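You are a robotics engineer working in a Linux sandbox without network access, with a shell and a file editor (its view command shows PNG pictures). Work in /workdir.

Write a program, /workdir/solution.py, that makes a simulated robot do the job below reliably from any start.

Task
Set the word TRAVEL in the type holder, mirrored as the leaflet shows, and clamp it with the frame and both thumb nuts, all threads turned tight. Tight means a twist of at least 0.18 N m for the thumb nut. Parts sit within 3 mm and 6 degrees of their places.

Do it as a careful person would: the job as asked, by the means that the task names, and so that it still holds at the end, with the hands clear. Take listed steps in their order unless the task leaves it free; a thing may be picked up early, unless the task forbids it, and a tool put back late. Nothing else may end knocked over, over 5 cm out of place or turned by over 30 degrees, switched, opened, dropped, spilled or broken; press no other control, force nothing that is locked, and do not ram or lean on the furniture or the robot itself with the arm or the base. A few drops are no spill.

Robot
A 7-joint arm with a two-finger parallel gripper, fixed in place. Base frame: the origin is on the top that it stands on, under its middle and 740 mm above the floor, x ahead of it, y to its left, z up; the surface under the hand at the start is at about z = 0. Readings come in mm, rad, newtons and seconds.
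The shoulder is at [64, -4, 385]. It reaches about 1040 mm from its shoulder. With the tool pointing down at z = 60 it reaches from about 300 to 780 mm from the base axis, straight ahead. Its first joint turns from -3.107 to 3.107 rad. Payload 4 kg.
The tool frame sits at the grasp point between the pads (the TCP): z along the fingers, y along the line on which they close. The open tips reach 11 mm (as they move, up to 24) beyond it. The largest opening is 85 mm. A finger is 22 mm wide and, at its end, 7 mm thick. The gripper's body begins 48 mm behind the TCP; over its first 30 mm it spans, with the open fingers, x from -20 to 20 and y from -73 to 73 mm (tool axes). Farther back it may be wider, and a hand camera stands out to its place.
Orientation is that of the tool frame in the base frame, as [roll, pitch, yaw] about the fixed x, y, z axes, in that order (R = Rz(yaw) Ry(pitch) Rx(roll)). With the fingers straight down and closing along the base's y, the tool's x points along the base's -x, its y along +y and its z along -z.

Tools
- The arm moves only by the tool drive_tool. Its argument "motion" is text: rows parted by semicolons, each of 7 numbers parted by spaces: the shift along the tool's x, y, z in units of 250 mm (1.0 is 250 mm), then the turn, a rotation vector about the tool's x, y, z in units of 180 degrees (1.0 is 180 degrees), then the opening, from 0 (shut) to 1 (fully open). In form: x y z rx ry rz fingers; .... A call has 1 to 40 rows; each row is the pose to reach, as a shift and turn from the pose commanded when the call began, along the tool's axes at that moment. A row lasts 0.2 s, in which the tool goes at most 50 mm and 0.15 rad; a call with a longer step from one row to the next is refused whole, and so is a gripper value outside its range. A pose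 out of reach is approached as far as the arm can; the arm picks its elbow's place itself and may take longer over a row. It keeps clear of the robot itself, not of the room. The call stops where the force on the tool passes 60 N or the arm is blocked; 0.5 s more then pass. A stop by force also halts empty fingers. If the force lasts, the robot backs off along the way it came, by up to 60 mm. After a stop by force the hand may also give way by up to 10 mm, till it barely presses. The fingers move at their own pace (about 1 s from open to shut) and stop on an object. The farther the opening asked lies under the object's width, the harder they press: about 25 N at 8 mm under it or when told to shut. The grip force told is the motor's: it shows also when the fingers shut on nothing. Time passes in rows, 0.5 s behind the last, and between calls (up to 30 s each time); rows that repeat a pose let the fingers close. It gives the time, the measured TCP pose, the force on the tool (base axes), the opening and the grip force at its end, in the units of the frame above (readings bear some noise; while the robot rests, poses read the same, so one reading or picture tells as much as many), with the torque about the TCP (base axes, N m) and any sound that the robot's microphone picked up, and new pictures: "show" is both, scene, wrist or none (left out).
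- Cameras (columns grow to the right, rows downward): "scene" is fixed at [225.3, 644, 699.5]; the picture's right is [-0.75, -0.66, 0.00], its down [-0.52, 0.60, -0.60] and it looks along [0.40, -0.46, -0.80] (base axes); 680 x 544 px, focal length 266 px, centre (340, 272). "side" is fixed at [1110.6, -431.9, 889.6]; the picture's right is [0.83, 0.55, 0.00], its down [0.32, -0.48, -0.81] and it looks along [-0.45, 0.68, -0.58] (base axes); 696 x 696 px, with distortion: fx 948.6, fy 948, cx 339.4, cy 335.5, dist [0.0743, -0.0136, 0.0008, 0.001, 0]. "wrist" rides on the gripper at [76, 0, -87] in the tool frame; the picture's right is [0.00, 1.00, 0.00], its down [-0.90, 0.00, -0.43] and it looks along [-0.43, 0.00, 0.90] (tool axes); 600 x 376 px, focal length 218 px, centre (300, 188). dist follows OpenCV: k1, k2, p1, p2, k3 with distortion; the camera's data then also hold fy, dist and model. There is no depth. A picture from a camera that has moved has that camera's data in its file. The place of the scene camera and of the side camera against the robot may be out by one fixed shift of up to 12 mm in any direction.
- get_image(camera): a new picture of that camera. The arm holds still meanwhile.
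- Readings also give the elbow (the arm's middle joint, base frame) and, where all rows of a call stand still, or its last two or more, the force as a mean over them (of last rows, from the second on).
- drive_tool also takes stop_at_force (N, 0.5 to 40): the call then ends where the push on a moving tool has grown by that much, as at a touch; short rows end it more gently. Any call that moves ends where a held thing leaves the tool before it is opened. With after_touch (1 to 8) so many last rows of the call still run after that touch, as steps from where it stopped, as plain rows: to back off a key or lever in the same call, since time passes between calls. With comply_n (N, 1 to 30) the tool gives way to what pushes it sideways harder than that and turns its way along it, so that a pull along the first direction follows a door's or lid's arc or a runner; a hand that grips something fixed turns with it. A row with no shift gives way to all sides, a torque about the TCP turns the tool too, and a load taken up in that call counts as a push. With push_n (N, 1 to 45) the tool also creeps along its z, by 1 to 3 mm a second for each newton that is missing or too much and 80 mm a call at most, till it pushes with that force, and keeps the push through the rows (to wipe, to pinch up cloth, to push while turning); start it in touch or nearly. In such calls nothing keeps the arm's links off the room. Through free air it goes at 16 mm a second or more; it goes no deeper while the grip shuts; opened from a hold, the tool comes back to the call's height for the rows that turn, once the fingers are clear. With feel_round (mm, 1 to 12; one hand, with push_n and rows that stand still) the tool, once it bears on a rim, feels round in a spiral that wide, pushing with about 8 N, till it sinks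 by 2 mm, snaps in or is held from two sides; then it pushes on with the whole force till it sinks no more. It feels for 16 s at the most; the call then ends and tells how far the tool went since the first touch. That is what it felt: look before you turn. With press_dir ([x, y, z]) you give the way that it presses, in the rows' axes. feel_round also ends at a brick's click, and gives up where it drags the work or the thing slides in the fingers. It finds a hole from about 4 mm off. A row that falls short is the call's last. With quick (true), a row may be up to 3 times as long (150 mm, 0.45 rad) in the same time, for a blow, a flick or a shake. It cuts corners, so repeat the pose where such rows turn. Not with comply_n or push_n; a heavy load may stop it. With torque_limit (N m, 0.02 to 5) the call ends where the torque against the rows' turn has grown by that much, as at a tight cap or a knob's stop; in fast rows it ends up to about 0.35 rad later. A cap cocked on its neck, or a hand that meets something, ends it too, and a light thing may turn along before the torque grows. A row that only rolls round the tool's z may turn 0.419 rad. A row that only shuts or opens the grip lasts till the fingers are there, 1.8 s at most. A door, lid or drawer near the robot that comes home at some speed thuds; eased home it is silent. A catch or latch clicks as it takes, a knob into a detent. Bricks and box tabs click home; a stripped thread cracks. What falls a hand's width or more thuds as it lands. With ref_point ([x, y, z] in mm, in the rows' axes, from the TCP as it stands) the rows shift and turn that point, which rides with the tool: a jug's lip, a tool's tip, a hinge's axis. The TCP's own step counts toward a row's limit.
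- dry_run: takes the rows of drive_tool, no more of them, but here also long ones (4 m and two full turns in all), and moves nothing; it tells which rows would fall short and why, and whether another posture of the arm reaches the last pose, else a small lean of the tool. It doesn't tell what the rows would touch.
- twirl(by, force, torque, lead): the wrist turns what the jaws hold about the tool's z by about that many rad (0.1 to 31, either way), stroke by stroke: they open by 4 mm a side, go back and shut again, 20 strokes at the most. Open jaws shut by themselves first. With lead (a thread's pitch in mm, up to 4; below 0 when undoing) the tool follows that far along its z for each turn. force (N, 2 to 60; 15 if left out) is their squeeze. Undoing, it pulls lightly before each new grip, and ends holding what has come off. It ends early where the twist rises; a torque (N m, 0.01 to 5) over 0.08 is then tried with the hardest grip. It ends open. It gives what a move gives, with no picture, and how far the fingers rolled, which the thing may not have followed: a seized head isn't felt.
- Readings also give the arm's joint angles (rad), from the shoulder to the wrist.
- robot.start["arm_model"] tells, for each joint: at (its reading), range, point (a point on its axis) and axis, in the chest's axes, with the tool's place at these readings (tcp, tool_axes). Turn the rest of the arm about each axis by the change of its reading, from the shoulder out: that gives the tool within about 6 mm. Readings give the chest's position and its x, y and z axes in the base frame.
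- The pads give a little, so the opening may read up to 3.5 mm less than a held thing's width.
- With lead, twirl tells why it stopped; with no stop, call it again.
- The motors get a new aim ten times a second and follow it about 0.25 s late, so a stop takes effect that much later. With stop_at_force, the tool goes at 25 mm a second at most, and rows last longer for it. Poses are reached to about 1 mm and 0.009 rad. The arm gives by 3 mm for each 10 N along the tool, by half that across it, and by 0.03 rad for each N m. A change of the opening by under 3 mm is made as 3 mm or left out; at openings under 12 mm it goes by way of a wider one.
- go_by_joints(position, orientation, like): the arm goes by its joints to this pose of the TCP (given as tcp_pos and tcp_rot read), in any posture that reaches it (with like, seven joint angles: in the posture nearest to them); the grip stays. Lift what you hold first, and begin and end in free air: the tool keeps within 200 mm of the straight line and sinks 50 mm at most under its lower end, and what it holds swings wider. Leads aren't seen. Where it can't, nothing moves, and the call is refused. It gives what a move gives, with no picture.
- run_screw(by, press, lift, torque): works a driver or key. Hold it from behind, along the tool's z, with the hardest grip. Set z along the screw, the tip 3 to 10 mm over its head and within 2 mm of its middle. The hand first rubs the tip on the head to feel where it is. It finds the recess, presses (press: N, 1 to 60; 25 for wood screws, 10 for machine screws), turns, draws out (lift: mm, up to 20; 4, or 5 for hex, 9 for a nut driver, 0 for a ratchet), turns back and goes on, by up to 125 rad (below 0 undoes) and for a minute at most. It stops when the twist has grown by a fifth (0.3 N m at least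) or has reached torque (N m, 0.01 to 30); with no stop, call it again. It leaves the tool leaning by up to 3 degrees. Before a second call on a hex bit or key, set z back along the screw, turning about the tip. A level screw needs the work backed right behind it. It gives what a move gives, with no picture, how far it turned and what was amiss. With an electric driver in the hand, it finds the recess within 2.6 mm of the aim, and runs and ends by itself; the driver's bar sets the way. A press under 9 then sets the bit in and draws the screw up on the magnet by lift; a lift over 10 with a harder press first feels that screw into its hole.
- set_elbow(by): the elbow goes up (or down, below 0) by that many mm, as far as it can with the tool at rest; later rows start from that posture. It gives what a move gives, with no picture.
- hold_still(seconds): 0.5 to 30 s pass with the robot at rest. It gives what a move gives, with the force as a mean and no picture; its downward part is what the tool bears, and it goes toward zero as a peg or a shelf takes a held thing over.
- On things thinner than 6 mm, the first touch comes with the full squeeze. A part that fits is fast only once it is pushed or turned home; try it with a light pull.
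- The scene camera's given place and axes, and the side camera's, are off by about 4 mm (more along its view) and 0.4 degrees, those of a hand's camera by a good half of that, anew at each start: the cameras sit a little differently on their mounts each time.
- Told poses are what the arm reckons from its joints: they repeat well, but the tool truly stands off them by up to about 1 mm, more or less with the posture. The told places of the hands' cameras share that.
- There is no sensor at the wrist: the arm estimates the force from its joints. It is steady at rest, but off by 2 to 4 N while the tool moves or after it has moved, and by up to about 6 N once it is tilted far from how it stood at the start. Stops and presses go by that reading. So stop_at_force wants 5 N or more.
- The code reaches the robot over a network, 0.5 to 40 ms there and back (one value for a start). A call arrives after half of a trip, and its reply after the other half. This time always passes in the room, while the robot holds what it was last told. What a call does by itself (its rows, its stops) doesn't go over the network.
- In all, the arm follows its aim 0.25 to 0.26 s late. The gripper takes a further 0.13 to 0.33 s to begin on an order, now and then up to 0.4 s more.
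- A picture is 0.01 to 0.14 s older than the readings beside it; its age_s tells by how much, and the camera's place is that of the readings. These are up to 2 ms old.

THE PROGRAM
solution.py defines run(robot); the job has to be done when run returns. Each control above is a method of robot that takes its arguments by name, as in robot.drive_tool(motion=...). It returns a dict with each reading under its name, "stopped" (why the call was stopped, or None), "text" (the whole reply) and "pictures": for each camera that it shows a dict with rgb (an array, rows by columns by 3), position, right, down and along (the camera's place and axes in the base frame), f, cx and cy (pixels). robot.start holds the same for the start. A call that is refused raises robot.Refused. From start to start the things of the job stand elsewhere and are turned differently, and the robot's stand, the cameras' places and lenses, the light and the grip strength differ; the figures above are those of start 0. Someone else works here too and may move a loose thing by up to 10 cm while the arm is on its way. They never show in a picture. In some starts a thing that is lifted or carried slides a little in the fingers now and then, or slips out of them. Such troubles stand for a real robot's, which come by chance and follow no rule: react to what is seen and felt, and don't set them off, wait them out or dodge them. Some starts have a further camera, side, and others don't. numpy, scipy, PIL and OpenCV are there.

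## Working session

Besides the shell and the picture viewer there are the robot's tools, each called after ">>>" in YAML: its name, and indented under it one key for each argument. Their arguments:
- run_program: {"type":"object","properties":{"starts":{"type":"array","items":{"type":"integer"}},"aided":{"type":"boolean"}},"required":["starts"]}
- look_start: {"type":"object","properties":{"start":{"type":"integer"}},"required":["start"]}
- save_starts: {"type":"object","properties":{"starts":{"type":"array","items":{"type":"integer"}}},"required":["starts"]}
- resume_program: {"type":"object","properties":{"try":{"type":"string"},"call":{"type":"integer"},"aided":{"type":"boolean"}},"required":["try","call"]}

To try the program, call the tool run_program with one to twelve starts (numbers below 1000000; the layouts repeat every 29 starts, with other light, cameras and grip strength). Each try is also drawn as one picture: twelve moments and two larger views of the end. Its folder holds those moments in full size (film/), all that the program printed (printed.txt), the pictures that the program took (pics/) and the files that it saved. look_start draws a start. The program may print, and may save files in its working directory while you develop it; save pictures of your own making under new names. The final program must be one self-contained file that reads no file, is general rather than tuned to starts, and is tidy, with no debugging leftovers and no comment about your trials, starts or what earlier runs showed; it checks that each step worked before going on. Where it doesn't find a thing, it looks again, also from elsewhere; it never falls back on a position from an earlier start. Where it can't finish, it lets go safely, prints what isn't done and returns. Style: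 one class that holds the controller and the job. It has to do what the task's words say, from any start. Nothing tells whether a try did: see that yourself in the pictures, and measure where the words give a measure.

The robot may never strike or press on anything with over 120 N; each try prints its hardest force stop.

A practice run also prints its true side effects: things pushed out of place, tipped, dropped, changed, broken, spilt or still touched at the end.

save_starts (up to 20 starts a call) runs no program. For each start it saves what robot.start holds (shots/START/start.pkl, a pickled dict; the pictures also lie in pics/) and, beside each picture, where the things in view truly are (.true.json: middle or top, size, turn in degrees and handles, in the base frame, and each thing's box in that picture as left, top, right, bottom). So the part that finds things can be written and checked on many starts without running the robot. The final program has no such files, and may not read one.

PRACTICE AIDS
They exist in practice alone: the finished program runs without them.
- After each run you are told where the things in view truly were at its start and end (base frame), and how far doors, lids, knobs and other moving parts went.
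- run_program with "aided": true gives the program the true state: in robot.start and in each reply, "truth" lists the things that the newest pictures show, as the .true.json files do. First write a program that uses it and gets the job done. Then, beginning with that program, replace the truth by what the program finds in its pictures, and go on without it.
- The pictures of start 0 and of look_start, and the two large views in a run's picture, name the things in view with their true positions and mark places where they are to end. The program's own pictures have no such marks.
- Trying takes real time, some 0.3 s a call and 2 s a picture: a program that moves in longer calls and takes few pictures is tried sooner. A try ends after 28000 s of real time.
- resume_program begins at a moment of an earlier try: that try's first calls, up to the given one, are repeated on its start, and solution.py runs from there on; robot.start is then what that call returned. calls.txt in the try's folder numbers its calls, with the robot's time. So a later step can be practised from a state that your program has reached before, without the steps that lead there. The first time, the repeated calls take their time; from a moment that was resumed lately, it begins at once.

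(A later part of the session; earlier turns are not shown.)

```bash
cd /workdir; cat dev/lib.py; cat dev/hooks.py; cat dev/build.sh
```

```text
import sys,glob,os,pickle,time,json; sys.path.insert(0,'/workdir/dev')
from util import sheet,load,loadpic,dataset,DATA
for _f in sorted(glob.glob('/workdir/dev/p[0-9]*.py')): exec(compile(open(_f).read(),_f,'exec'))
def toolpose(tcp,rot):
    T=shift(*tcp); T[:3,:3]=Rotation.from_euler('xyz',rot).as_matrix(); return T
def views_of(run):
    m=dataset(run); V=[]
    for t in m['tags']:
        v=make_view(t['pic'],toolpose(t['tcp'],t['rot']),85); v.tag=t['tag']; v.info=t['info']; V.append(v)
    c=run+'/calib.pkl'
    if os.path.exists(c):
        m['holder'],m['mount']=load(c)
        for v in V: v.camera=v.told@m['mount']
    return m,V
def logview(r):
    v=make_view(r['pictures']['wrist'],toolpose(r['tcp_pos'],r['tcp_rot']),r['gripper_width']); v.tag=r['tag']; return v
def img(v): return np.ascontiguousarray(v.rgb[:,:,::-1]).astype(np.uint8)
def draw(v,pts,k=2,col=(0,255,0),im=None):
    if im is None: im=cv2.resize(img(v),None,fx=k,fy=k,interpolation=cv2.INTER_CUBIC)
    for q in project(v,pts).reshape(-1,2):
        if abs(q).max()<1e4 and q.min()>0: im[max(0,int(q[1]*k)):int(q[1]*k)+1,max(0,int(q[0]*k)):int(q[0]*k)+1]=col
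    return im
def xyy(T): return np.round([*T[:3,3],heading(T[:3,0])],1)
np.set_printoptions(suppress=True,linewidth=200,precision=2)
def wood_of(V,H):
    pts=apply(H,grid(spread(-400,200,10),spread(-150,100,10),[0]))
    return np.median(np.vstack([sample(v.colour,project(v,pts[in_sight(v,pts)])) for v in V if v.tag=='survey']),0)
def true_holder(s):
    import layouts
    T=layouts.things(s); c,hy,_,_=layouts.holder(T); return T,level(c[0],c[1],0,hy)
_AM=pickle.load(open('/workdir/shots/0/start.pkl','rb'))
def fk(q,start=_AM):
    m=start['arm_model']; T=np.eye(4)
    for p,ax,at,a in zip(m['point'],m['axis'],m['at'],q):
        p=np.array(p,float); T=T@shift(*p)@turn(*(np.array(ax)*np.degrees(a-at)))@shift(*-p)
    E=shift(*m['tcp']); E[:3,:3]=np.array(m['tool_axes']).T
    return shift(*start['chest position'])@T@E
def run_views(run,mount=None):
    """views of a run's wrist pictures (index = pic counter; 0 = start)"""
    V=[]; seat=None
    for f in sorted(glob.glob(run+'/pics/*wrist.png')):
        j=json.load(open(f[:-3]+'json')); j['rgb']=cv2.imread(f)[:,:,::-1]
        told=shift(*j['position']); told[:3,:3]=np.stack([j[n] for n in ('right','down','along')],1)
        if seat is None:
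            s=pickle.load(open('/workdir/shots/0/start.pkl','rb')); p=s['pictures']['wrist']
            t0=shift(*p['position']); t0[:3,:3]=np.stack([p[n] for n in ('right','down','along')],1)
            seat=inverse(toolpose(s['tcp_pos'],s['tcp_rot']))@t0
        v=make_view(j,told@inverse(seat),85); v.file=f
        if mount is not None: v.camera=v.told@nudge(mount)
        V.append(v)
    return V
class Views:
    """lazy views of a run's wrist pictures (index = pic counter); .job() gives a saved state"""
    def __init__(s,run):
        s.run='/workdir/runs/'+run; s.files=sorted(glob.glob(s.run+'/pics/*wrist.png'),key=lambda f:int(os.path.basename(f).split('_')[0]))
        s.states=sorted(int(f.split('_')[-1][:-4]) for f in glob.glob(s.run+'/state_*.pkl'))
        s.st=s.job(); p=_AM['pictures']['wrist']; t0=shift(*p['position']); t0[:3,:3]=np.stack([p[n] for n in ('right','down','along')],1)
        s.seat=inverse(toolpose(_AM['tcp_pos'],_AM['tcp_rot']))@t0
    def job(s,call=None):
        J=Typesetter.__new__(Typesetter); J.__dict__.update(pickle.load(open(f"{s.run}/state_{s.states[-1] if call is None else call}.pkl",'rb'))); return J
    def __getitem__(s,i):
        f=s.files[i]; j=json.load(open(f[:-3]+'json')); j['rgb']=cv2.imread(f)[:,:,::-1]
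        told=shift(*j['position']); told[:3,:3]=np.stack([j[n] for n in ('right','down','along')],1)
        v=make_view(j,told@inverse(s.seat),85); v.camera=v.told@nudge(s.st.mount); v.stuff=brass_and_dark(v,s.st.wood); return v


# ================= dev hooks (not part of the final program)
import os, pickle, time, traceback, functools
np.set_printoptions(suppress=True, linewidth=200, precision=2)
LOG = open("log.txt", "w"); HELD = []; STATE = dict(n=0, pics=0, truth={})
def log(*a):
    print(*a, file=LOG, flush=True)
def brief(x, self=None):
    if isinstance(x, SimpleNamespace) and hasattr(x, "kind"):
        p = x.pose if self is None or self.holder is None else inverse(self.holder) @ x.pose
        return f"<{x.kind} {p[:3,3].round(1).tolist()} {heading(p[:3,0]):.1f}{'' if upright(x) else ' fallen'}>"
    if isinstance(x, SimpleNamespace): return "<view>"
    if isinstance(x, (list, tuple)): return "[" + ", ".join(brief(y, self) for y in x) + "]"
    if isinstance(x, np.ndarray): return str(np.round(x, 1).tolist()) if x.size < 7 else f"<{x.shape}>"
    if isinstance(x, (float, np.floating)): return f"{x:.2f}"
    return str(x)
DEPTH = [0]
def trace(name, after=None):
    f = getattr(Typesetter, name)
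    @functools.wraps(f)
    def g(self, *a, **k):
        pre = "  " * DEPTH[0]; log(f"{pre}{name} {brief(a, self)} t={self.reply['t']:.0f} call={STATE['n']} pic={STATE['pics']}"); DEPTH[0] += 1
        try:
            r = f(self, *a, **k)
        except Exception as e:
            log(f"{pre}!! {name}: {e}"); raise
        finally:
            DEPTH[0] -= 1
        if r is not None or after: log(f"{pre}-> {brief(r, self)} {after(self) if after else ''}")
        return r
    setattr(Typesetter, name, g)
def here(s):
    T = inverse(s.holder) @ s.tool
    return f"tcp(H) {T[:3,3].round(1).tolist()} F(H) {(np.array(s.reply['wrist_force']) @ s.holder[:3,:3]).round(1).tolist()} w {s.reply['gripper_width']} {(s.reply['stopped'] or '')[:40]}"
def held(s):
    g = s.held.grip; t = STATE['truth']; out = f"grip {g[:3,3].round(2).tolist()} pitch {np.degrees(np.arcsin(g[0,2])):.1f}"
    c = apply(s.tool @ g, [0, 0, {'nut': 7, 'frame': 13}.get(s.held.kind, 11.5)])
    for x in t:
        if np.linalg.norm(np.array(x['centre']) - c) < 9: out += f" truth-est(tool) {((np.array(x['centre']) - c) @ s.tool[:3,:3]).round(1).tolist()} tilt {x['tilt']}"
    return out
for n in "locate_holder locate_leaflet examine examine_frame find pick shift_part set_down fetch set_sort lay_frame start_nut tighten_nut recover recognise_fallen".split(): trace(n)
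trace("calibrate", lambda s: f"{stance_of(s.holder)[:3].round(1)} {heading(s.holder[:3,0]):.2f} mount {s.mount} wood {s.wood}")
trace("survey", lambda s: " ".join(brief(p, s) + (f"{p.sure:.2f}" if p.kind == 'spot' else '') for p in s.loose))
trace("check_holder", lambda s: f"row {brief(s.row, s)} frame {brief(s.frame, s)} nuts {brief(list(s.nuts.values()), s)} tight {s.tight}")
trace("feel", here); trace("release", here); trace("measure_held", held)
_pic = Typesetter.picture
def picture(self):
    v = _pic(self)
    if self.held: HELD.append(dict(pic=STATE['pics'], kind=self.held.kind, tool=v.tool, camera=v.camera, grip=self.held.grip.copy(), w=v.opening, truth=STATE['truth'])); pickle.dump(HELD, open("held.pkl", "wb"))
    return v
Typesetter.picture = picture
class Spy:
    def __init__(s, r): s.r = r; s.start = r.start; s.Refused = r.Refused
    def __getattr__(s, n):
        def f(**k):
            try: r = getattr(s.r, n)(**k)
            except s.Refused as e:
                log('      REFUSED', n, e, JOB[0].joints.round(), np.degrees(k.get('like', [])).round(), np.round(k.get('position', []))); raise
            STATE['n'] += 1
            if n == 'go_by_joints' and abs(np.degrees(r['joint angles']) - np.degrees(k['like'])).max() > 15: log('      POSTURE', np.degrees(r['joint angles']).round(), np.degrees(k['like']).round())
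            if n == 'get_image':
                STATE['pics'] += 1; t = r.get('truth') or []; STATE['truth'] = t['things'] if isinstance(t, dict) else t
            if n == 'twirl': log('      twirl', r['tcp_pos'], np.degrees(r['joint angles']).round(), r['gripper_width'], r.get('fingers rolled'), r.get('strokes'), '|', r['stopped'], '|', [l for l in r['text'].split('\n') if not l.startswith(('t:', 'tcp', 'wrist_f', 'moment', 'gripper', 'joint', 'elbow', 'chest', 'truth'))])
            elif r.get('stopped') and 'as much as was asked' not in r['stopped']: log('      STOP', r['stopped'], r.get('gripper_width'))
            if 'elbow' in r and JOB and JOB[0].leaflet is not None:
                T = shift(*r['tcp_pos']); T[:3, :3] = Rotation.from_euler('xyz', r['tcp_rot']).as_matrix()
                w = apply(T, [0, 0, -WRIST_TO_TCP]); e = np.array(r['elbow'])
                pts = np.vstack([np.linspace(SHOULDER, e, 12), np.linspace(e, w, 12)])
                d = cKDTree(apply(JOB[0].leaflet, LEAFLET.cloud)).query(pts)[0].min()
                STATE['arm'] = min(STATE.get('arm', 999), d)
                if d < 80: log(f'      ARM-LEAFLET {d:.0f}')
            return r
        return f
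JOB = []
_attempt = Typesetter.attempt
def attempt(self, name, step):
    if name not in ("check the holder", "recover", "withdraw"):
        pickle.dump({k: v for k, v in self.__dict__.items() if k not in ("robot", "reply", "open_view")}, open(f"state_{STATE['n']}.pkl", "wb"))
    return _attempt(self, name, step)
Typesetter.attempt = attempt
def run(robot):
    t0 = time.process_time()
    if robot.start['t'] > 0:
        robot.start.setdefault("pictures", {}); 
        if "wrist" not in robot.start["pictures"]: robot.start["pictures"]["wrist"] = robot.get_image(camera="wrist")["pictures"]["wrist"]
    job = Typesetter(Spy(robot)); JOB.append(job)
    if robot.start['t'] > 0:
        path = open('/workdir/dev/resume.txt').read().strip(); job.__dict__.update(pickle.load(open(path, 'rb'))); STATE['n'] = int(path.split('_')[-1][:-4])
    if os.path.exists('/workdir/dev/inject.py'): exec(open('/workdir/dev/inject.py').read(), globals())
    try:
        job.work()
    except Exception:
        log(traceback.format_exc()); print(traceback.format_exc()[-600:])
    print(f"cpu {time.process_time() - t0:.0f} t {job.reply['t']:.0f} calls {STATE['n']} pics {STATE['pics']} arm {STATE.get('arm', 0):.0f}")
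#!/bin/sh
# build.sh [final]: assemble solution.py, with the dev hooks unless "final"
cd /workdir; cat dev/p[0-9]*.py > solution.py; [ "$1" = final ] || cat dev/hooks.py >> solution.py; python -m py_compile solution.py; rm -rf __pycache__
```

```bash
cd /workdir; sed -n 300,505p dev/p7_job.py
```

```text
        side = spread(-size, size, 3.0)
        points = grid(side, side, [0]) + [middle[0], middle[1], 0]
        brass = map_table(views, [view.stuff[..., 0] for view in views],
                          points + np.outer(self.surface(points) + 12, [0, 0, 1]), self.leaflet)
        plain = map_table(views, [plain_wood(view, self.wood) for view in views], points, self.leaflet)
        brass, plain = (np.nan_to_num(values).reshape(len(side), -1) for values in (brass, plain))
        blob = cv2.GaussianBlur(brass, (0, 0), 2) - cv2.GaussianBlur(brass, (0, 0), 7)
        sure = blob * (0.1 + cv2.GaussianBlur(plain, (0, 0), 9))
        peaks = np.flatnonzero((blob == cv2.dilate(blob, np.ones((11, 11)))) & (blob > 0.2))
        peaks = peaks[box_distance(apply(inverse(self.holder), points[peaks]), [WORK_AREA]) < 0]
        spots = [self.lump_at(points[index], sure=sure.flat[index]) for index in peaks]
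        fixed = [*self.row, *self.nuts.values()]
        return [spot for spot in spots if all(gap_to(part, centre_of(spot)) > 14 for part in fixed)]

    def survey(self, afresh):
        """Look over the whole work area, each time from other places, and note the brass things and the frame.

        Unless it is done afresh, a part that still lies in its place keeps the kind that was read.
        """
        views = self.overlook(STRETCHES, (0, 45, -45)[self.surveys % 3])
        self.surveys += 1
        known = [] if afresh else [part for part in self.loose if part.kind not in ("spot", "frame", "other")]
        self.loose = [next((part for part in known if gap_to(part, centre_of(spot)) < 10), spot)
                      for spot in self.spots_in(views, apply(self.holder, WORK_AREA.mean(0)), 560)]
        if not self.frame:
            self.loose += [SimpleNamespace(kind="frame", pose=pose) for pose in self.frames_in(views)[:1]]

    def frames_in(self, views):
        """The poses at which these pictures seem to show the frame, the likeliest first."""
        finds = [find_frame(view, self.wood, self.leaflet) for view in views]
        return [pose for pose, score in sorted(finds, key=lambda find: -find[1]) if score > 0.35]

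    def recognise(self, views, place):
        """The kind and pose of the upright sort or flat nut at this place, or None."""
        levels, shape = self.levels_at(place), SORT
        kind, pose, score = read_sort(views, place, levels)
        if score < 0.8:
            kind, (shape, pose, score) = "nut", fit_nut(views, place, levels)
            if score < 1.2:
                return None
        foot = apply(pose, shape_of(kind).cloud)[:, 2].min()
        if foot < levels[-1] + 3.5:
            pose[2, 3] += min(levels, key=lambda z: abs(z - foot)) - foot
        fit = fit_glyph(views, pose, kind, (0, 1, 5)) if shape is SORT else fit_edges(views, pose, shape, (2,), (0, 1))
        return kind, fit[0]

    def recognise_fallen(self, views, place):
        """Look at a thing from all sides: the kind and pose if it is a fallen sort or nut, or None."""
        rest = self.levels_at(place)[-1] - 4
        if fit_fallen(views, place[:2], rest)[2] < 0.5:
            return None
        middle = np.r_[place[:2], rest + 10]
        more = [self.view_near(middle + offset, middle + ring(25, 0, 6), (0, 30)) for offset in ring(70, 145, 4)]
        kind, pose, score = fit_fallen(views + [view for view in more if view], place[:2], rest)
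        return (kind, pose) if score > 0.65 else None

    def examine(self, place):
        """Look closely at a place and renew what is known of the brass things there. Returns them, nearest first."""
        top = self.surface(place + ring(25, 0, 8)).max()
        views = self.stereo(np.r_[place[:2], 0] + ring(35, top + 13, 8), 145)
        spots = [spot for spot in self.spots_in(views, place, 90) if gap_to(spot, place) < 48]
        spots.sort(key=lambda spot: gap_to(spot, place))
        self.loose = [part for part in self.loose if part.kind == "frame" or gap_to(part, place) > 36
                      and all(gap_to(part, centre_of(spot)) > 16 for spot in spots)] + spots
        for spot in spots:
            seen = self.recognise(views, centre_of(spot))
            if seen is None and gap_to(spot, place) < 20:
                seen = self.recognise_fallen(views, centre_of(spot))
            if seen:
                self.loose = [part for part in self.loose if part.kind != seen[0] or part.kind not in GLYPHS]
                spot.kind, spot.pose = seen
        return spots

    def examine_frame(self, frame):
        """Measure the frame afresh near where it was seen last. Returns it in a list, if it is still there."""
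        views = self.stereo(apply(frame.pose, grid([-118, 118], [-22, 22], [13])), 220)
        starts = [frame.pose] + self.frames_in(views)
        pose, _, share = max((fit_edges(views, start, FRAME, (10, 6, 4, 3, 2, 2), range(6)) for start in starts),
                             key=lambda fit: fit[2])
        if abs(pose[2, 3]) < 3.5 and pose[2, 2] > 0.999:
            pose = fit_edges(views, level(*pose[:2, 3], 0, heading(pose[:3, 0])), FRAME, (2, 2))[0]
        frame.pose = pose
        if share > 0.55:
            return [frame]
        self.forget(frame)
        return []

    def forget(self, part):
        self.loose = [other for other in self.loose if other is not part]

    def look_at(self, part):
        """Returns what is now known to lie where the part was seen last."""
        try:
            return self.examine_frame(part) if part.kind == "frame" else self.examine(centre_of(part))
        except RuntimeError as trouble:
            print(f"Passing a thing over: {trouble}.")
            self.forget(part)
            self.loose.append(self.lump_at(centre_of(part), "other"))
            return []

    def candidates(self, kind, doubtful):
        """The things that may be a part of this kind, the likeliest group of them."""
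        spots = [part for part in self.loose if part.kind == "spot" and kind != "frame"]
        return ([part for part in self.loose if part.kind == kind]
                or [spot for spot in spots if spot.sure > 0.15]
                or [part for part in self.loose if part.kind == "sort" and kind in GLYPHS]
                or sorted(spots, key=lambda spot: -spot.sure)[:doubtful])

    def find(self, kind):
        """A loose part of this kind, freshly measured; for a letter it may be a fallen sort, yet to be read."""
        surveys, fresh, visited = 0, [], []
        for _ in range(80):
            parts = self.candidates(kind, doubtful=min(surveys, 1))
            for part in fresh:
                if part.kind != "spot" and any(part is other for other in parts):
                    return part
            if parts:
                nearest = min(parts, key=lambda part: gap_to(part, self.stance))
                visited.append(centre_of(nearest))
                fresh = self.look_at(nearest)
                for part in fresh:
                    if part.kind == "spot" and any(gap_to(part, place) < 20 for place in visited):
                        part.kind = "other"
            elif surveys < 3:
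                self.survey(afresh=surveys > 1)
                surveys, visited = surveys + 1, []
            else:
                break
        raise RuntimeError(f"no {kind} is to be found")

    # ------------------------------------------------------------ checking the work

    def read_row(self, views):
        """The sorts that stand rightly in the slot, from the word's first letter on."""
        row = []
        for index, letter in enumerate(WORD):
            seat = self.holder @ shift(seat_x(index), 0, SLOT_FLOOR)
            pose, score = max((fit_glyph(views, seat @ shift(x), letter) for x in (0, -2.5, -5)), key=lambda fit: fit[1])
            off = inverse(seat) @ pose
            x, y, z = off[:3, 3]
            if score < 0.8 or not -7 < x < 4 or abs(y) > 3.5 or not -7 < z < 4 or abs(heading(off[:3, 0])) > 5:
                break
            pose[2, 3] = SLOT_FLOOR
            row.append(SimpleNamespace(kind=letter, pose=fit_glyph(views, pose, letter, (0, 1, 5))[0]))
        return row

    def frame_sits(self, views):
        seat, holes = self.holder @ shift(z=BAR_TOP), grid([-STUD_X, STUD_X], [0], [0])
        self.frame.pose, _, share = fit_edges(views, seat, FRAME, (6, 4, 3, 2, 2), range(6))
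        off = apply(inverse(seat) @ self.frame.pose, holes) - holes
        return share > 0.4 and box_distance(off, [box(3, 3, (-6, 3.5))]).max() < 0

    def nut_stands_high(self, views, side):
        starts = [self.holder @ shift(side * STUD_X, 0, z) for z in (NUT_SEAT, STUD_TOP)]
        pose, _, share = max((fit_edges(views, start, NUT, (6, 4, 3, 2, 2), (0, 1, 2)) for start in starts),
                             key=lambda fit: fit[2])
        if share > 0.5:
            self.nuts[side].pose = pose
        return share > 0.5 and pose[2, 3] > NUT_SEAT + 2.8

    def check_holder(self):
        """Look at the holder, again if something seems amiss, and note what is rightly set in it."""
        reach, height = (115, 150) if self.frame else (60, 130)
        for rise in (0, 30, 60):
            views = self.stereo(apply(self.holder, grid([-reach, reach], [-20, 20], [45])), height + rise)
            row = self.row if self.frame else self.read_row(views)
            unseated = self.frame and not self.nuts and not self.frame_sits(views)
            high = {side for side in self.nuts if self.nut_stands_high(views, side)} & self.tight
            if len(row) >= len(self.row) and not unseated and not high:
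                break
        self.loose += self.row[len(row):]
        self.row, self.tight = row, self.tight - high
        if unseated:
            self.loose.append(self.frame)
            self.frame = None
        self.loose = [part for part in self.loose if all(gap_to(part, centre_of(sort)) > 12 for sort in row)
                      or part.kind == "frame"]

    # ------------------------------------------------------------ picking up and setting down

    def access(self, stance, width, cloud):
        """The opening with which the hand gets down to this stance best, and a cost; None if it can't."""
        tool = tool_pose(stance)
        if not (reachable(stance, 2) and reachable(raised(stance, 45), 2) and lowest(tool, width + 10) > 0.5):
            return None
        gaps = {extra: min(descent_clearance(tool, width + extra, cloud), 4) for extra in (6, 12)}
        extra = max(gaps, key=lambda extra: gaps[extra] + extra / 8)
        again = sum(np.linalg.norm((stance - other)[:3]) < 8 and abs(wrap(2 * (stance - other)[3])) < 50
                    for other in self.missed)
        if gaps[extra] < 1 or clearance(tool, width, cloud) < 1 or again > 2:
            return None
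        return width + extra, (4 - gaps[extra]) + (12 - extra) / 4 + 3 * again + strain(stance) / 100

    def pick(self, part, stance, width, opening):
        """Take the part with the hand at this stance, which counts as a miss until the part is held."""
        self.missed.append(stance)
        self.fingers(opening)
        self.travel(raised(stance, 32))
        if self.lower_to(stance[2], force=8, step=3) > 1.8 or not width - 3 < self.fingers(0) < opening - 3:
            self.fingers(opening)
            raise RuntimeError(f"the fingers didn't get hold of the {part.kind}")
        self.missed.pop()
        self.forget(part)
        self.held = part
        part.width, part.taken = width, stance
        part.grip = inverse(tool_pose(stance)) @ part.pose
```

```bash
cd /workdir; cat dev/p4_parts.py
```

```text
# ---------------------------------------------------------------- the loose parts

WORD = "TRAVEL"
SORT_HEIGHT, NUT_HEIGHT, COLLAR_HEIGHT = 23.0, 14.0, 4.0

# Centre lines of the mirrored letters as seen from above, as x + iy. F and K are the spare sorts.
GLYPHS = {
    "T": [[-6 + 5.8j, 6 + 5.8j], [5.8j, -7j]],
    "R": [[4.8 - 7j, 4.8 + 5.8j, -1.5 + 5.8j, -4.4 + 4.3j, -4.4 + 1.5j, -1.5, 4.8], [-0.2, -5.4 - 6.7j]],
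    "A": [[-5.25 - 6.9j, 5.8j, 5.25 - 6.9j], [-3.2 - 2.4j, 3.2 - 2.4j]],
    "V": [[-5.25 + 6.9j, -5.8j, 5.25 + 6.9j]],
    "E": [[-5.5 + 5.8j, 4.3 + 5.8j, 4.3 - 5.8j, -5.5 - 5.8j], [4.3, -3.7]],
    "L": [[4.3 + 7j, 4.3 - 5.8j, -5.5 - 5.8j]],
    "F": [[-5.5 + 5.8j, 4.3 + 5.8j, 4.3 - 7j], [4.3, -3.7]],
    "K": [[4.8 + 7j, 4.8 - 7j], [4.8 - 0.7j, -5.6 + 6.5j], [1 + 1.7j, -5.4 - 6.7j]],
}
FACE = grid(spread(-6.8, 6.8, 0.5), spread(-7.3, 7.3, 0.5), [SORT_HEIGHT])
DISC = np.array([point for point in grid(range(-8, 9), range(-8, 9), [0]) if np.linalg.norm(point) < 8.2])


def box_edges(*boxes, step=2.5):
    rows = []
    for corners in boxes:
        for axis, (i, j) in product(range(3), product((0, 1), repeat=2)):
            a = np.roll([corners[0, axis], corners[i, axis - 2], corners[j, axis - 1]], axis)
            line = outline([a, a + np.eye(3)[axis] * (corners[1] - corners[0])], step=step)
            rows.append(line[:len(line) // 2])
    return np.vstack(rows)


SORT_BOXES = [box(8, 10, (0, 16)), box(7.4, 8.2, (14, 20.5)), box(7.1, 7.6, (20, 21.8))]
SORT = SimpleNamespace(edges=box_edges(*SORT_BOXES[:2], step=2), boxes=SORT_BOXES, dark=[False, False, True])

# A nut is a knurled disc with a collar on its underside.
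NUT_BOXES = ([box(x, y, (COLLAR_HEIGHT, NUT_HEIGHT)) for x, y in ((12.7, 4), (10.8, 8), (8, 10.8), (4, 12.7))]
             + [box(x, y, (0, COLLAR_HEIGHT)) for x, y in ((7.4, 4), (4, 7.4))])
NUT_TOP = [circle(12.95, NUT_HEIGHT, 32), circle(3.0, NUT_HEIGHT, 20)]
NUT_BOTTOM = [circle(12.95, COLLAR_HEIGHT, 32), circle(8.0, 0, 16), circle(3.2, 0, 20)]
NUT, NUT_UPSIDE_DOWN, NUT_ON_RIM = (SimpleNamespace(edges=outline(*circles), boxes=NUT_BOXES, dark=[False] * 6)
                                    for circles in (NUT_TOP, NUT_BOTTOM, NUT_TOP + NUT_BOTTOM))
FLAT_NUTS = [(NUT, shift()), (NUT_UPSIDE_DOWN, shift(z=NUT_HEIGHT) @ turn(x=180))]

FRAME_BOXES = ([box(59.5, span, (22, 26)) for span in ((-18, -8.7), (8.7, 18))]
               + [box(sorted((side * a, side * b)), 18, z) for side in (-1, 1)
                  for a, b, z in ((50, 59.5, (22, 26)), (55, 59.5, (0, 26)), (55, 110, (0, 5)))])
FRAME = SimpleNamespace(
    edges=outline(rectangle(59.5, 18, 26), rectangle(50, 8.7, 26),
                  *[rectangle(span, 18, z) for span in ((-110, -56), (56, 110)) for z in (0, 5)],
                  *[circle(3.7, 5, 12, x) for x in (-STUD_X, STUD_X)]),
    boxes=FRAME_BOXES)
LUMP = SimpleNamespace(boxes=[box(x, y, (0, 29)) for x, y in ((15, 7), (11, 11), (7, 15))])
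SORT.cloud, NUT.cloud, FRAME.cloud, LUMP.cloud = (skin(shape.boxes, 4) for shape in (SORT, NUT, FRAME, LUMP))


def shape_of(kind):
    """Kinds are a letter, "sort" (letter unread), "nut", "frame", "spot" (not looked at yet) and "other"."""
    return {"nut": NUT, "frame": FRAME, "spot": LUMP, "other": LUMP}.get(kind, SORT)


def centre_of(part):
    return apply(part.pose, shape_of(part.kind).cloud.mean(0))


def gap_to(part, place):
    """Level distance from the part's middle to the place."""
    return np.linalg.norm(centre_of(part)[:2] - place[:2])


def seat_x(index):
    """Where along the slot the word's letter belongs: the first at the +X end, as the type prints mirrored."""
    return 16.1 * (2.5 - index)


def upright(part):
    return part.pose[2, 2] > 0.9


def ink(letter, points):
    """How much of the letter's raised stroke lies at these points of a sort's face."""
    points, cover = points[..., 0] + 1j * points[..., 1], 0.0
    for stroke in GLYPHS[letter]:
        for a, b in zip(stroke, stroke[1:]):
            local = (points - a) * abs(b - a) / (b - a)
            depth = np.minimum(1.2 - abs(local.imag), np.minimum(local.real, abs(b - a) - local.real))
            cover = cover + np.clip(0.5 + depth, 0, 1)
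    return np.minimum(cover, 1)


def normalised(values):
    values = values - values.mean(-1, keepdims=True)
    return values / (np.linalg.norm(values, axis=-1, keepdims=True) + 1e-6)


def shine(view, points):
    return sample(view.rgb, project(view, points))[..., :2].sum(-1)


@lru_cache(maxsize=None)
def turned_glyphs():
    return normalised(np.array([ink(letter, placed(grid([0], [0], -np.arange(0, 360, 10)), DISC)) for letter in GLYPHS]))


def fit_glyph(views, pose, letter, free=(0, 1, 2, 5)):
    """Move a sort's pose till its letter lies on the pictures. Returns the pose and the correlation."""
    wanted = normalised(ink(letter, FACE))

    def misfit(there):
        return np.concatenate([normalised(shine(view, apply(there, FACE))) - wanted for view in views])

    ways = np.eye(6)[list(free)] * [0.3, 0.3, 0.5, 2, 2, 2]
    for _ in range(8):
        face = pose @ shift(z=SORT_HEIGHT)
        down = shift(z=-SORT_HEIGHT)
        slopes = np.stack([misfit(face @ nudge(way) @ down) - misfit(face @ nudge(-way) @ down) for way in ways], 1) / 2
        steps = np.linalg.solve(slopes.T @ slopes + 1e-5 * np.eye(len(ways)), -slopes.T @ misfit(pose))
        pose = face @ nudge(steps.clip(-3, 3) @ ways) @ down
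    return pose, 1 - 0.5 * np.sum(misfit(pose) ** 2) / len(views)


def read_sort(views, spot, levels):
    """The upright sort near the spot that fits best, as letter, pose and correlation."""
    places = grid(spot[0] + np.arange(-11, 12), spot[1] + np.arange(-11, 12), levels)
    patches = sum(normalised(shine(view, places[:, None] + DISC + [0, 0, SORT_HEIGHT])) for view in views)
    scores = patches @ turned_glyphs().transpose(0, 2, 1)
    fits = []
    for index in np.argsort(-scores.max((1, 2)))[:4]:
        place, yaw = np.unravel_index(scores[index].argmax(), scores[index].shape)
        letter = list(GLYPHS)[index]
        fits.append((letter, *fit_glyph(views, level(*places[place], 10 * yaw), letter)))
    return max(fits, key=lambda fit: fit[2])


def against_wood(view, wood):
    """The picture's redness, yellowness and brightness less the table's, which is brighter in a patch of sun."""
    red, yellow, bright = np.moveaxis(view.colour - wood, -1, 0)
    return red, yellow, bright - np.maximum(view.surround - wood[2], 0)


def brass_and_dark(view, wood):
    """Two pictures, from 0 to 1: of brass (yellower than the table, or a pale glint) and of other dark things."""
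    red, yellow, bright = against_wood(view, wood)
    glint = np.minimum((bright - 0.25) / 0.1, (-red - 0.06) / 0.03) * (yellow > -0.15)
    brass = np.clip(np.maximum((yellow - 0.14) / 0.14, glint), 0, 1)
    return np.dstack([brass, np.clip((-bright - 0.5) / 0.25, 0, 1) * (1 - brass)]).astype(np.float32)


def outline_fit(views, pose, shape, spot):
    """How well the shape's brass and dark parts cover those in the pictures around the spot (1 at best)."""
    cost, area = 0.0, 0
    points = grid(spread(-26, 26, 0.8), spread(-26, 26, 0.8), [0]) + spot
    around = np.array([np.min(shape.boxes, (0, 1)) - 5, np.max(shape.boxes, (0, 1)) + 5])
    for view in views:
        brass, dark = sample(view.stuff, project(view, points)).T
        eye = apply(inverse(pose), view.camera[:3, 3])
        far = eye + 2 * (apply(inverse(pose), points) - eye)
        depth = np.array([ray_entry(eye, far, corners) for corners in shape.boxes])
        on, near = np.isfinite(depth.min(0)), np.isfinite(ray_entry(eye, far, around))
        face = on & np.array(shape.dark)[depth.argmin(0)]
        cost += np.select([face, on, near], [1 - dark - 0.7 * brass, 1 - brass + dark, brass + 0.4 * dark]).sum()
        area += on.sum()
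    return 1 - cost / max(area, 1)


def fit_nut(views, spot, levels):
    """The flat nut near the spot that fits best, either side up: as shape, pose and score."""
    fits = [(shape, *fit_edges(views, shift(*spot[:2], z) @ rest, shape, (10, 6, 3, 2, 2), (0, 1, 2)))
            for z in levels for shape, rest in FLAT_NUTS]
    shape, pose, _, share = max(fits, key=lambda fit: fit[3])
    return shape, pose, share + outline_fit(views, pose, shape, apply(pose, [0, 0, 8])).clip(0.5)


def fit_fallen(views, spot, z):
    """A sort on its side or face, or a nut on its rim or flat, near the spot: as kind, pose and score."""
    rests = [(SORT, shift(-10.5, 0, 8) @ turn(y=90), 3), (SORT, shift(0, 10.5, 10) @ turn(x=90), 4),
             (SORT, shift(z=SORT_HEIGHT) @ turn(x=180), 5), (NUT_ON_RIM, shift(0, 8, 13) @ turn(x=90), 4)]
    fits = []
    for (shape, rest, axis), yaw in [*product(rests, range(0, 360, 20)), *[((*flat, 5), 0) for flat in FLAT_NUTS]]:
        pose, _, share = fit_edges(views, level(*spot, z, yaw) @ rest, shape, (6, 4, 3, 2), (0, 1, 2, axis))
        if (pose @ inverse(rest))[2, 3] > -3:
            score = outline_fit(views, pose, shape, [*spot, z + 10]) + 0.2 * share
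            fits.append(("sort" if shape is SORT else "nut", pose, score))
    return max(fits, key=lambda fit: fit[2], default=(None, None, 0.0))


def plain_wood(view, wood):
    """1 where the picture shows nothing but the table."""
    red, yellow, bright = np.moveaxis(cv2.GaussianBlur(view.colour, (0, 0), 1.0) - wood, -1, 0)
    slope = np.hypot(*np.gradient(bright))
    return ((abs(red) < 0.11) & (yellow > -0.08) & (yellow < 0.14) & (slope < 0.025)).astype(np.float32)


def map_table(views, images, points, leaflet):
    """The images' mean value at each of the points, over the views that show it; NaN where none does."""
    total, count = np.zeros(len(points)), np.zeros(len(points))
    for view, image in zip(views, images):
        eye = view.camera[:3, 3]
        seen = in_sight(view, points) & (np.linalg.norm(points[:, :2] - eye[:2], axis=1) < 1.3 * eye[2])
        seen[seen] = ~behind_leaflet(leaflet, eye, points[seen])
        total += seen * sample(image, project(view, points))
        count += seen
    return total / np.where(count > 0, count, np.nan)


WARMTH = np.array([1.0, 2.0, 1.0])


def frame_scores(view, poses):
    """How much each pose looks like the frame: dark grey rails and feet, with lighter and warmer wood around."""
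    dark = [probe(view, poses, grid(xs, ys, [z])) @ WARMTH for xs, ys, z in (
        ([-104, -80], [-11, 11], 5), ([80, 104], [-11, 11], 5), ([-35, 0, 35], [-13.5], 26), ([-35, 0, 35], [13.5], 26))]
    light = [probe(view, poses, grid(xs, ys, [5])) @ WARMTH for xs, ys in (
        ([-100, 100], [-28]), ([-100, 100], [28]), ([-120], [-8, 8]), ([120], [-8, 8]))]
    return np.nan_to_num(np.sort(light, 0)[:2].mean(0) + 0 * np.max(light, 0) - np.max(dark, 0))


def find_frame(view, wood, leaflet):
    """The best pose for the frame lying on the table in this view, and its score."""
    eye, grey = view.camera[:3, 3], np.dstack(against_wood(view, wood)) @ WARMTH < -0.65
    spots = ground(view, np.argwhere(grey & view.free)[:, ::-1] + 0.5, 26)
    spots = spots[~behind_leaflet(leaflet, eye, spots) & (np.linalg.norm((spots - eye)[:, :2], axis=1) < 400)]
    if not len(spots):
        return None, 0.0
    poses = poses_through(spots, (0, -13.5, 0), 7)
    poses = poses[frame_scores(view, poses).argmax()] + grid(spread(-10, 10, 2), spread(-10, 10, 2), spread(-4, 4, 1))
    scores = frame_scores(view, poses)
    x, y, yaw = poses[scores >= scores.max() - 0.08].mean(0)
    pose, _, share = fit_edges([view], level(x, y, 0, yaw), FRAME, (6, 3, 2))
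    return pose, share * min(scores.max(), 1)
```

```bash
cd /workdir; cat dev/p1_geom.py dev/p2_cam.py dev/p3_holder.py dev/p5_leaflet.py
```

```text
"""Set TRAVEL in the type holder, lay the clamp frame over it and tighten both thumb nuts.

Lengths are in mm and angles in degrees. A pose is a 4 x 4 matrix in the robot's base frame.
The holder's own axes are X along the slot and Y toward the handle. A sort's own axes are
X across the letter, Y toward the letter's top and Z from its foot to its face.
"""
from collections import Counter
from functools import lru_cache, partial
from itertools import product
from types import SimpleNamespace

import cv2
import numpy as np
from scipy.optimize import least_squares
from scipy.spatial import cKDTree
from scipy.spatial.transform import Rotation


# ---------------------------------------------------------------- geometry

def shift(x=0.0, y=0.0, z=0.0):
    pose = np.eye(4)
    pose[:3, 3] = x, y, z
    return pose


def turn(x=0.0, y=0.0, z=0.0):
    pose = np.eye(4)
    pose[:3, :3] = cv2.Rodrigues(np.radians([x, y, z]))[0]
    return pose


def level(x, y, z, yaw):
    return shift(x, y, z) @ turn(z=yaw)


def inverse(pose):
    back = np.eye(4)
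    back[:3, :3] = pose[:3, :3].T
    back[:3, 3] = -pose[:3, 3] @ pose[:3, :3]
    return back


def apply(pose, points):
    return np.asarray(points, float) @ pose[:3, :3].T + pose[:3, 3]


def rotation_of(pose):
    return Rotation.from_matrix(pose[:3, :3]).as_rotvec(degrees=True)


def heading(vector):
    return np.degrees(np.arctan2(vector[1], vector[0]))


def wrap(angle):
    return (angle + 180) % 360 - 180


def apart(a, b):
    """Level distance between the origins of two poses."""
    return np.linalg.norm(a[:2, 3] - b[:2, 3])


def box(x, y, z):
    """A box as its two corners; a single number stands for a span on both sides of zero."""
    return np.array([(-span, span) if np.isscalar(span) else span for span in (x, y, z)], float).T


def grid(*axes):
    return np.stack(np.meshgrid(*axes, indexing="ij"), -1).reshape(-1, len(axes)).astype(float)


def spread(low, high, step):
    return np.linspace(low, high, int(np.ceil((high - low) / step)) + 1)


def ring(radius, z, count=24, x=0.0, y=0.0):
    angle = np.arange(count) * 2 * np.pi / count
    return np.stack([x + radius * np.cos(angle), y + radius * np.sin(angle), np.full(count, z)], 1)


def box_distance(points, boxes):
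    """Signed distance from each point to the nearest of the boxes."""
    boxes = np.asarray(boxes)
    out = np.maximum(boxes[:, 0] - points[:, None], points[:, None] - boxes[:, 1])
    return (np.linalg.norm(np.maximum(out, 0), axis=2) + np.minimum(out.max(2), 0)).min(1)


def ray_entry(eye, points, corners):
    """The share of the way from the eye to each point at which it enters the box; infinite where it doesn't."""
    a, b = (corners[:, None] - eye) / (points - eye + 1e-9)
    enter, leave = np.minimum(a, b).max(1), np.maximum(a, b).min(1)
    return np.where((enter < leave) & (leave > 0) & (enter < 1), enter, np.inf)


def hidden(eye, points, boxes):
    """Which points have one of the boxes between them and the eye."""
    return np.any([np.isfinite(ray_entry(eye, points, corners + [[0.4], [-0.4]])) for corners in boxes], 0)


def outline(*loops, step=2.5):
    """Points along closed polygons, each with its tangent, as rows of six numbers."""
    rows = []
    for loop in loops:
        loop = np.asarray(loop, float)
        for a, b in zip(loop, np.roll(loop, -1, 0)):
            length = np.linalg.norm(b - a)
            count = max(1, int(length / step))
            rows += [[*(a + (b - a) * (k + 0.5) / count), *((b - a) / length)] for k in range(count)]
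    return np.array(rows)


def rectangle(x, y, z):
    (x0, y0, _), (x1, y1, _) = box(x, y, z)
    return [(x0, y0, z), (x1, y0, z), (x1, y1, z), (x0, y1, z)]


def circle(radius, z, count=12, x=0.0, y=0.0):
    """A polygon whose sides touch the circle at their middles."""
    return ring(radius / np.cos(np.pi / count), z, count, x, y)


def skin(boxes, step):
    """Points all over the faces of the boxes."""
    clouds = [grid(*[spread(low, high, step) for low, high in corners.T]) for corners in boxes]
    return np.vstack([points[(points[:, None] == corners).any((1, 2))] for points, corners in zip(clouds, boxes)])


# ---------------------------------------------------------------- pictures

def finger_tip(opening):
    """How far the finger tips reach beyond the TCP."""
    return np.interp(opening, [20, 36, 60, 85], [24.3, 23.1, 19.0, 11.1])


def make_view(picture, tool, opening):
    """A wrist picture with its camera pose, and its colours as redness, yellowness and brightness."""
    told = shift(*picture["position"])
    axes = np.stack([picture[name] for name in ("right", "down", "along")], 1)
    told[:3, :3] = Rotation.from_matrix(axes).as_matrix()
    rgb = np.asarray(picture["rgb"])[..., :3].astype(np.float32)
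    red, green, blue = np.log(cv2.GaussianBlur(rgb, (0, 0), 0.8) + 4).transpose(2, 0, 1)
    view = SimpleNamespace(rgb=rgb, colour=np.dstack([red - green, green - blue, green]), told=told,
                           camera=told, focal=picture["f"], tool=tool, opening=opening,
                           centre=np.array([picture["cx"], picture["cy"]]))
    view.surround = np.log(cv2.medianBlur(rgb[..., 1].astype(np.uint8), 91).astype(np.float32) + 4)
    finger, palm = project(view, apply(tool, [(11, opening / 2, finger_tip(opening)), (30, 0, -48)]))
    row, column = np.indices(rgb.shape[:2])
    aside = abs(column - view.centre[0]) - abs(finger[0] - view.centre[0])
    top = finger[1] - 8 + np.clip(aside - 45, 0, 120) * 0.5
    view.free = ~((row > top) & (aside > -5)) & (row < palm[1] - 8)
    view.free[:3] = view.free[:, :3] = view.free[:, -3:] = False
    return view


def project(view, points, camera=None):
    local = apply(inverse(view.camera if camera is None else camera), points)
    return view.centre + view.focal * local[..., :2] / np.maximum(local[..., 2:], 1e-3)


def ground(view, pixels, z):
    """Where the rays through these pixels meet the level z."""
    flat = (np.asarray(pixels, float) - view.centre) / view.focal
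    ray = flat @ view.camera[:3, :2].T + view.camera[:3, 2]
    eye = view.camera[:3, 3]
    return eye + ray * (z - eye[2]) / np.minimum(ray[..., 2:], -1e-3)


def sample(image, pixels):
    """The image's values at these pixels, which may come in an array of any shape."""
    flat = np.clip(pixels.reshape(-1, 2) - 0.5, -9, 9999).astype(np.float32)
    block = np.resize(flat, (len(flat) // 1024 + 1, 1024, 2))
    values = cv2.remap(image, block, None, cv2.INTER_LINEAR, borderMode=cv2.BORDER_REPLICATE)
    return values.reshape(-1, *image.shape[2:])[:len(flat)].reshape(*pixels.shape[:-1], *image.shape[2:])


def in_sight(view, points):
    return sample(view.free.astype(np.float32), project(view, points)) > 0.99


def placed(poses, points):
    """Points as they lie for each row (x, y, yaw) of the poses."""
    poses, points = np.asarray(poses, float), np.asarray(points, float)
    flat = (points[:, 0] + 1j * points[:, 1]) * np.exp(1j * np.radians(poses[:, 2:])) + poses[:, :1] + 1j * poses[:, 1:2]
    return np.stack([flat.real, flat.imag, np.broadcast_to(points[:, 2], flat.shape)], -1)


def poses_through(spots, point, step):
    """Poses (x, y, yaw) of every yaw that put a thing's point on one of the spots, which are thinned to that step."""
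    spots = np.unique(np.rint(spots[:, :2] / step) * step, axis=0)
    spots = spots[::len(spots) // 4000 + 1]
    yaws = np.arange(0, 360, 4.0)
    middles = spots[:, None] - placed(grid([0], [0], yaws), [point])[:, 0, :2]
    return np.column_stack([middles.reshape(-1, 2), np.tile(yaws, len(spots))])


def probe(view, poses, points):
    """Mean colour at a group of points for each of the poses; NaN where the group is mostly out of sight."""
    world = placed(poses, points)
    seen = in_sight(view, world)
    total = (sample(view.colour, project(view, world)) * seen[..., None]).sum(1)
    return total / np.where(seen.mean(1) >= 0.5, seen.sum(1), np.nan)[:, None]


def match_edges(view, pose, shape, reach):
    """Pair the shape's visible edge points with edges in the picture, up to reach pixels away.

    Returns the points, the pixels found for them, the edges' normals and the share that was found.
    """
    world = apply(pose, shape.edges[:, :3])
    eye = apply(inverse(pose), view.camera[:3, 3])
    edges = shape.edges[in_sight(view, world) & ~hidden(eye, shape.edges[:, :3], shape.boxes)]
    if len(edges) < 4:
        return np.zeros((0, 3)), np.zeros((0, 2)), np.zeros((0, 2)), 0.0
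    at = project(view, apply(pose, edges[:, :3]))
    along = project(view, apply(pose, edges[:, :3] + 0.1 * edges[:, 3:])) - at
    along /= np.linalg.norm(along, axis=1, keepdims=True) + 1e-12
    normal = along[:, ::-1] * [1, -1]
    span = np.arange(-4 * reach - 11, 4 * reach + 12) / 4
    line = at[:, None] + normal[:, None] * span[:, None]
    profile = sum(sample(view.rgb, line + side * along[:, None]) for side in (-1, 0, 1)) / 3
    step = np.linalg.norm(profile[:, 6:] - profile[:, :-6], axis=2)
    span, each = span[3:-3], np.arange(len(at))
    expected = np.zeros(len(at))
    if reach > 2:
        slides = grid(*[np.arange(-reach, reach + 0.1, 0.5)] * 2)
        slides = slides[np.linalg.norm(slides, axis=1) <= reach]
        index = np.rint((slides @ normal.T - span[0]) * 4).astype(int)
        expected = normal @ slides[np.sqrt(step)[each, index].sum(1).argmax()]
    width = min(reach, 3)
    peak = (step * np.exp(-0.5 * ((span - expected[:, None]) / width) ** 2)).argmax(1).clip(2, len(span) - 3)
    before, top, after = step[each, peak - 2], step[each, peak], step[each, peak + 2]
    offset = span[peak] + 0.5 * np.clip(0.5 * (before - after) / np.minimum(before - 2 * top + after, -1e-6), -1, 1)
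    found = (top > 10) & (abs(offset - expected) < width)
    return edges[found, :3], (at + normal * offset[:, None])[found], normal[found], found.mean()


def nudge(values):
    return shift(*values[:3]) @ turn(*values[3:])


def fit_edges(views, pose, shape, reaches, free=(0, 1, 5), mount=None):
    """Move the pose in its free ways (shifts 0 to 2, turns 3 to 5) till the shape's edges lie on the pictures'.

    With a mount (three shifts and three turns), the camera's seat on the hand is fitted as well.
    Returns the pose, the mount and the share of the visible edge points that lie on a picture's edge.
    """
    free, share = list(free), 0.0

    def moved(x):
        values = np.zeros(6)
        values[free] = x[:len(free)]
        return pose @ nudge(values)

    def misfit(x):
        there, seat = moved(x), x[len(free):]
        errors = [((project(view, apply(there, points), view.told @ nudge(seat) if len(seat) else None) - pixels)
                   * normals).sum(1) for view, (points, pixels, normals, _) in zip(views, matches)]
        return np.concatenate(errors + [0.02 * x[:len(free)], 0.05 * seat[:3], 0.5 * seat[3:]])

    for reach in reaches:
        matches = [match_edges(view, pose, shape, reach) for view in views]
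        if sum(len(match[0]) for match in matches) < 8:
            return pose, mount, 0.0
        result = least_squares(misfit, np.r_[np.zeros(len(free)), [] if mount is None else mount],
                               loss="soft_l1" if reach > 2 else "cauchy", f_scale=0.2 * min(reach, 4), max_nfev=15)
        pose = moved(result.x)
        share = np.mean(abs(result.fun) < 0.7) * np.mean([match[3] for match in matches if match[3]])
        if mount is not None:
            mount = result.x[len(free):]
            for view in views:
                view.camera = view.told @ nudge(mount)
    return pose, mount, share


# ---------------------------------------------------------------- the holder

BAR_TOP, SLOT_FLOOR, SLOT_TOP, SLOT_END = 24.0, 30.0, 42.0, 48.6
STUD_X, STUD_TOP, NUT_SEAT = 95.0, 35.7, 29.0
BOARD_TOP = 6.0
HOLDER = SimpleNamespace(
    edges=outline(rectangle(109.5, 18.5, 24), rectangle(53.5, 17.6, 42), rectangle(49.2, 10.65, 42),
                  *[circle(1.9, 35.8, 8, x) for x in (-STUD_X, STUD_X)],
                  *[circle(3.3, 14.4, 12, x, y) for x in (-116, 116) for y in (-28, 28)]),
    boxes=[box(125, 37, (0, 12)), box(109.5, 18.5, (12, 24)), box(53.5, 17.6, (24, 42)),
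           box(11, (43, 121), (9, 31)), box(5, (18, 43), (14, 24))]
    + [box((x - 3, x + 3), 3, (24, STUD_TOP)) for x in (-STUD_X, STUD_X)])
HOLDER.cloud = skin([np.array([[*low[:2], high[2]], high]) for low, high in HOLDER.boxes], 5)


def holder_scores(view, poses):
    """How much each pose looks like the holder: a red handle square to a grey bar, with wood around both."""
    handle = [probe(view, poses, grid([-4, 4], ys, [28])) for ys in ([54, 66], [84, 100])]
    beside = [probe(view, poses, grid([x], [60, 80, 100], [10])) for x in (-30, 30)]
    bar = [probe(view, poses, grid(xs, [-9, 9], [z])) for xs, z in (([-102, -85], 24), ([-40, 0, 40], 42), ([85, 102], 24))]
    around = [probe(view, poses, points) for points in (
        grid([-100, -70], [-32, 32], [12]), grid([70, 100], [-32, 32], [12]), grid([-121, 121], [-9, 9], [12]))]
    redness = np.min(handle, 0)[:, 0] - np.max(beside, 0)[:, 0]
    greyness = np.min(around, 0)[:, 1] - np.max(bar, 0)[:, 1]
    return np.nan_to_num(np.sqrt(np.maximum(redness / 0.3, 0) * np.maximum(greyness / 0.3, 0)))


def find_holder(view):
    """The best pose for the holder in this view, and its score."""
    redness = view.colour[..., 0]
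    red = (redness > np.median(redness[view.free]) + 0.15) & view.free & (view.colour[..., 2] > 3.3)
    spots = ground(view, np.argwhere(red)[:, ::-1] + 0.5, 28)
    spots = spots[np.linalg.norm(spots, axis=1) < 1000]
    if not len(spots):
        return None, 0.0
    poses = poses_through(spots, (0, 80, 0), 8)
    poses = poses[holder_scores(view, poses).argmax()] + grid(spread(-8, 8, 2), spread(-8, 8, 2), spread(-4, 4, 1))
    scores = holder_scores(view, poses)
    x, y, yaw = poses[scores >= 0.9 * scores.max()].mean(0)
    return level(x, y, 0, yaw), scores.max()


# ---------------------------------------------------------------- the leaflet

# Its own axes start at the middle of its front edge: X along that edge, Y toward its back.
LEAFLET_HALF, LEAFLET_HEIGHT, LEAFLET_RIDGE, LEAFLET_DEPTH = 210.0, 265.0, 146.0, 193.0


def on_leaflet(xs, shares):
    """Points of the leaflet's face, by their place along it and their share of its height."""
    return grid(xs, shares) @ [[1, 0, 0], [0, LEAFLET_RIDGE, LEAFLET_HEIGHT]]


LEAFLET = SimpleNamespace(edges=outline(on_leaflet([-LEAFLET_HALF, LEAFLET_HALF], [0.005, 1])[[0, 1, 3, 2]], step=8),
                          boxes=[box(1, (50, 51), (0, 1))])
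LEAFLET.cloud = np.vstack([
    outline(rectangle(LEAFLET_HALF + 5, (LEAFLET_RIDGE * share - 6, LEAFLET_DEPTH - 40 * share), LEAFLET_HEIGHT * share),
            step=10)[:, :3] for share in spread(0, 1.02, 0.035)])


def leaflet_scores(view, poses):
    """How much whiter it is inside the leaflet than outside: at its two corners, its sides and along its front."""
    low, along = [0.03, 0.08, 0.14, 0.2], np.arange(0, 81, 20)
    pairs = [(on_leaflet(side * (190 - along), [0.02]), on_leaflet(side * (222 + along / 2), [0.02])) for side in (-1, 1)]
    pairs += [(on_leaflet([side * 204], low), on_leaflet([side * 219], low)) for side in (-1, 1)]
    pairs += [(on_leaflet(x + along, [0.02]), grid(x + along, [-9], [0])) for x in (-190, -90, 10, 110)]
    return np.array([(probe(view, poses, outside) - probe(view, poses, inside)) @ [1, 1, -0.2] for inside, outside in pairs])


def find_leaflet(views, holder):
    """The best pose for the leaflet standing behind the holder's handle, and its score. A corner has to show."""
    near = grid(spread(-240, 160, 10), spread(90, 290, 5), spread(-24, 24, 2))
    poses = np.column_stack([apply(holder, near * [1, 1, 0])[:, :2], near[:, 2] + heading(holder[:3, 0])])
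    for _ in range(2):
        parts = np.array([leaflet_scores(view, poses) for view in views])
        seen = np.isfinite(parts).any(0)
        parts = np.where(seen, np.nansum(parts, 0) / np.maximum(np.isfinite(parts).sum(0), 1), np.inf).clip(max=0.35)
        scores = (parts.min(0) + (parts * seen).mean(0)) / 2 * (seen[:2] & seen[2:4]).any(0) * (seen[4:].sum(0) > 2)
        best = poses[scores.argmax()]
        poses = best + grid(spread(-12, 12, 2), spread(-8, 8, 2), spread(-3, 3, 1))
    return level(best[0], best[1], 0, best[2]), scores.max()


def behind_leaflet(leaflet, eye, points):
    """Which points lie under the leaflet or have it between them and the eye."""
    eye, points = apply(inverse(leaflet), eye), apply(inverse(leaflet), points)
    normals = np.array([[1, 0, 0], [-1, 0, 0], [0, -1, LEAFLET_RIDGE / LEAFLET_HEIGHT],
                        [0, 1, (LEAFLET_DEPTH - LEAFLET_RIDGE) / LEAFLET_HEIGHT]])
    slopes = (points - eye) @ normals.T + 1e-9
    cuts = (np.array([LEAFLET_HALF, LEAFLET_HALF, 0, LEAFLET_DEPTH]) + 6 - normals @ eye) / slopes
    return np.where(slopes < 0, cuts, 0).max(1) < np.where(slopes > 0, cuts, 1).min(1).clip(max=1)
```

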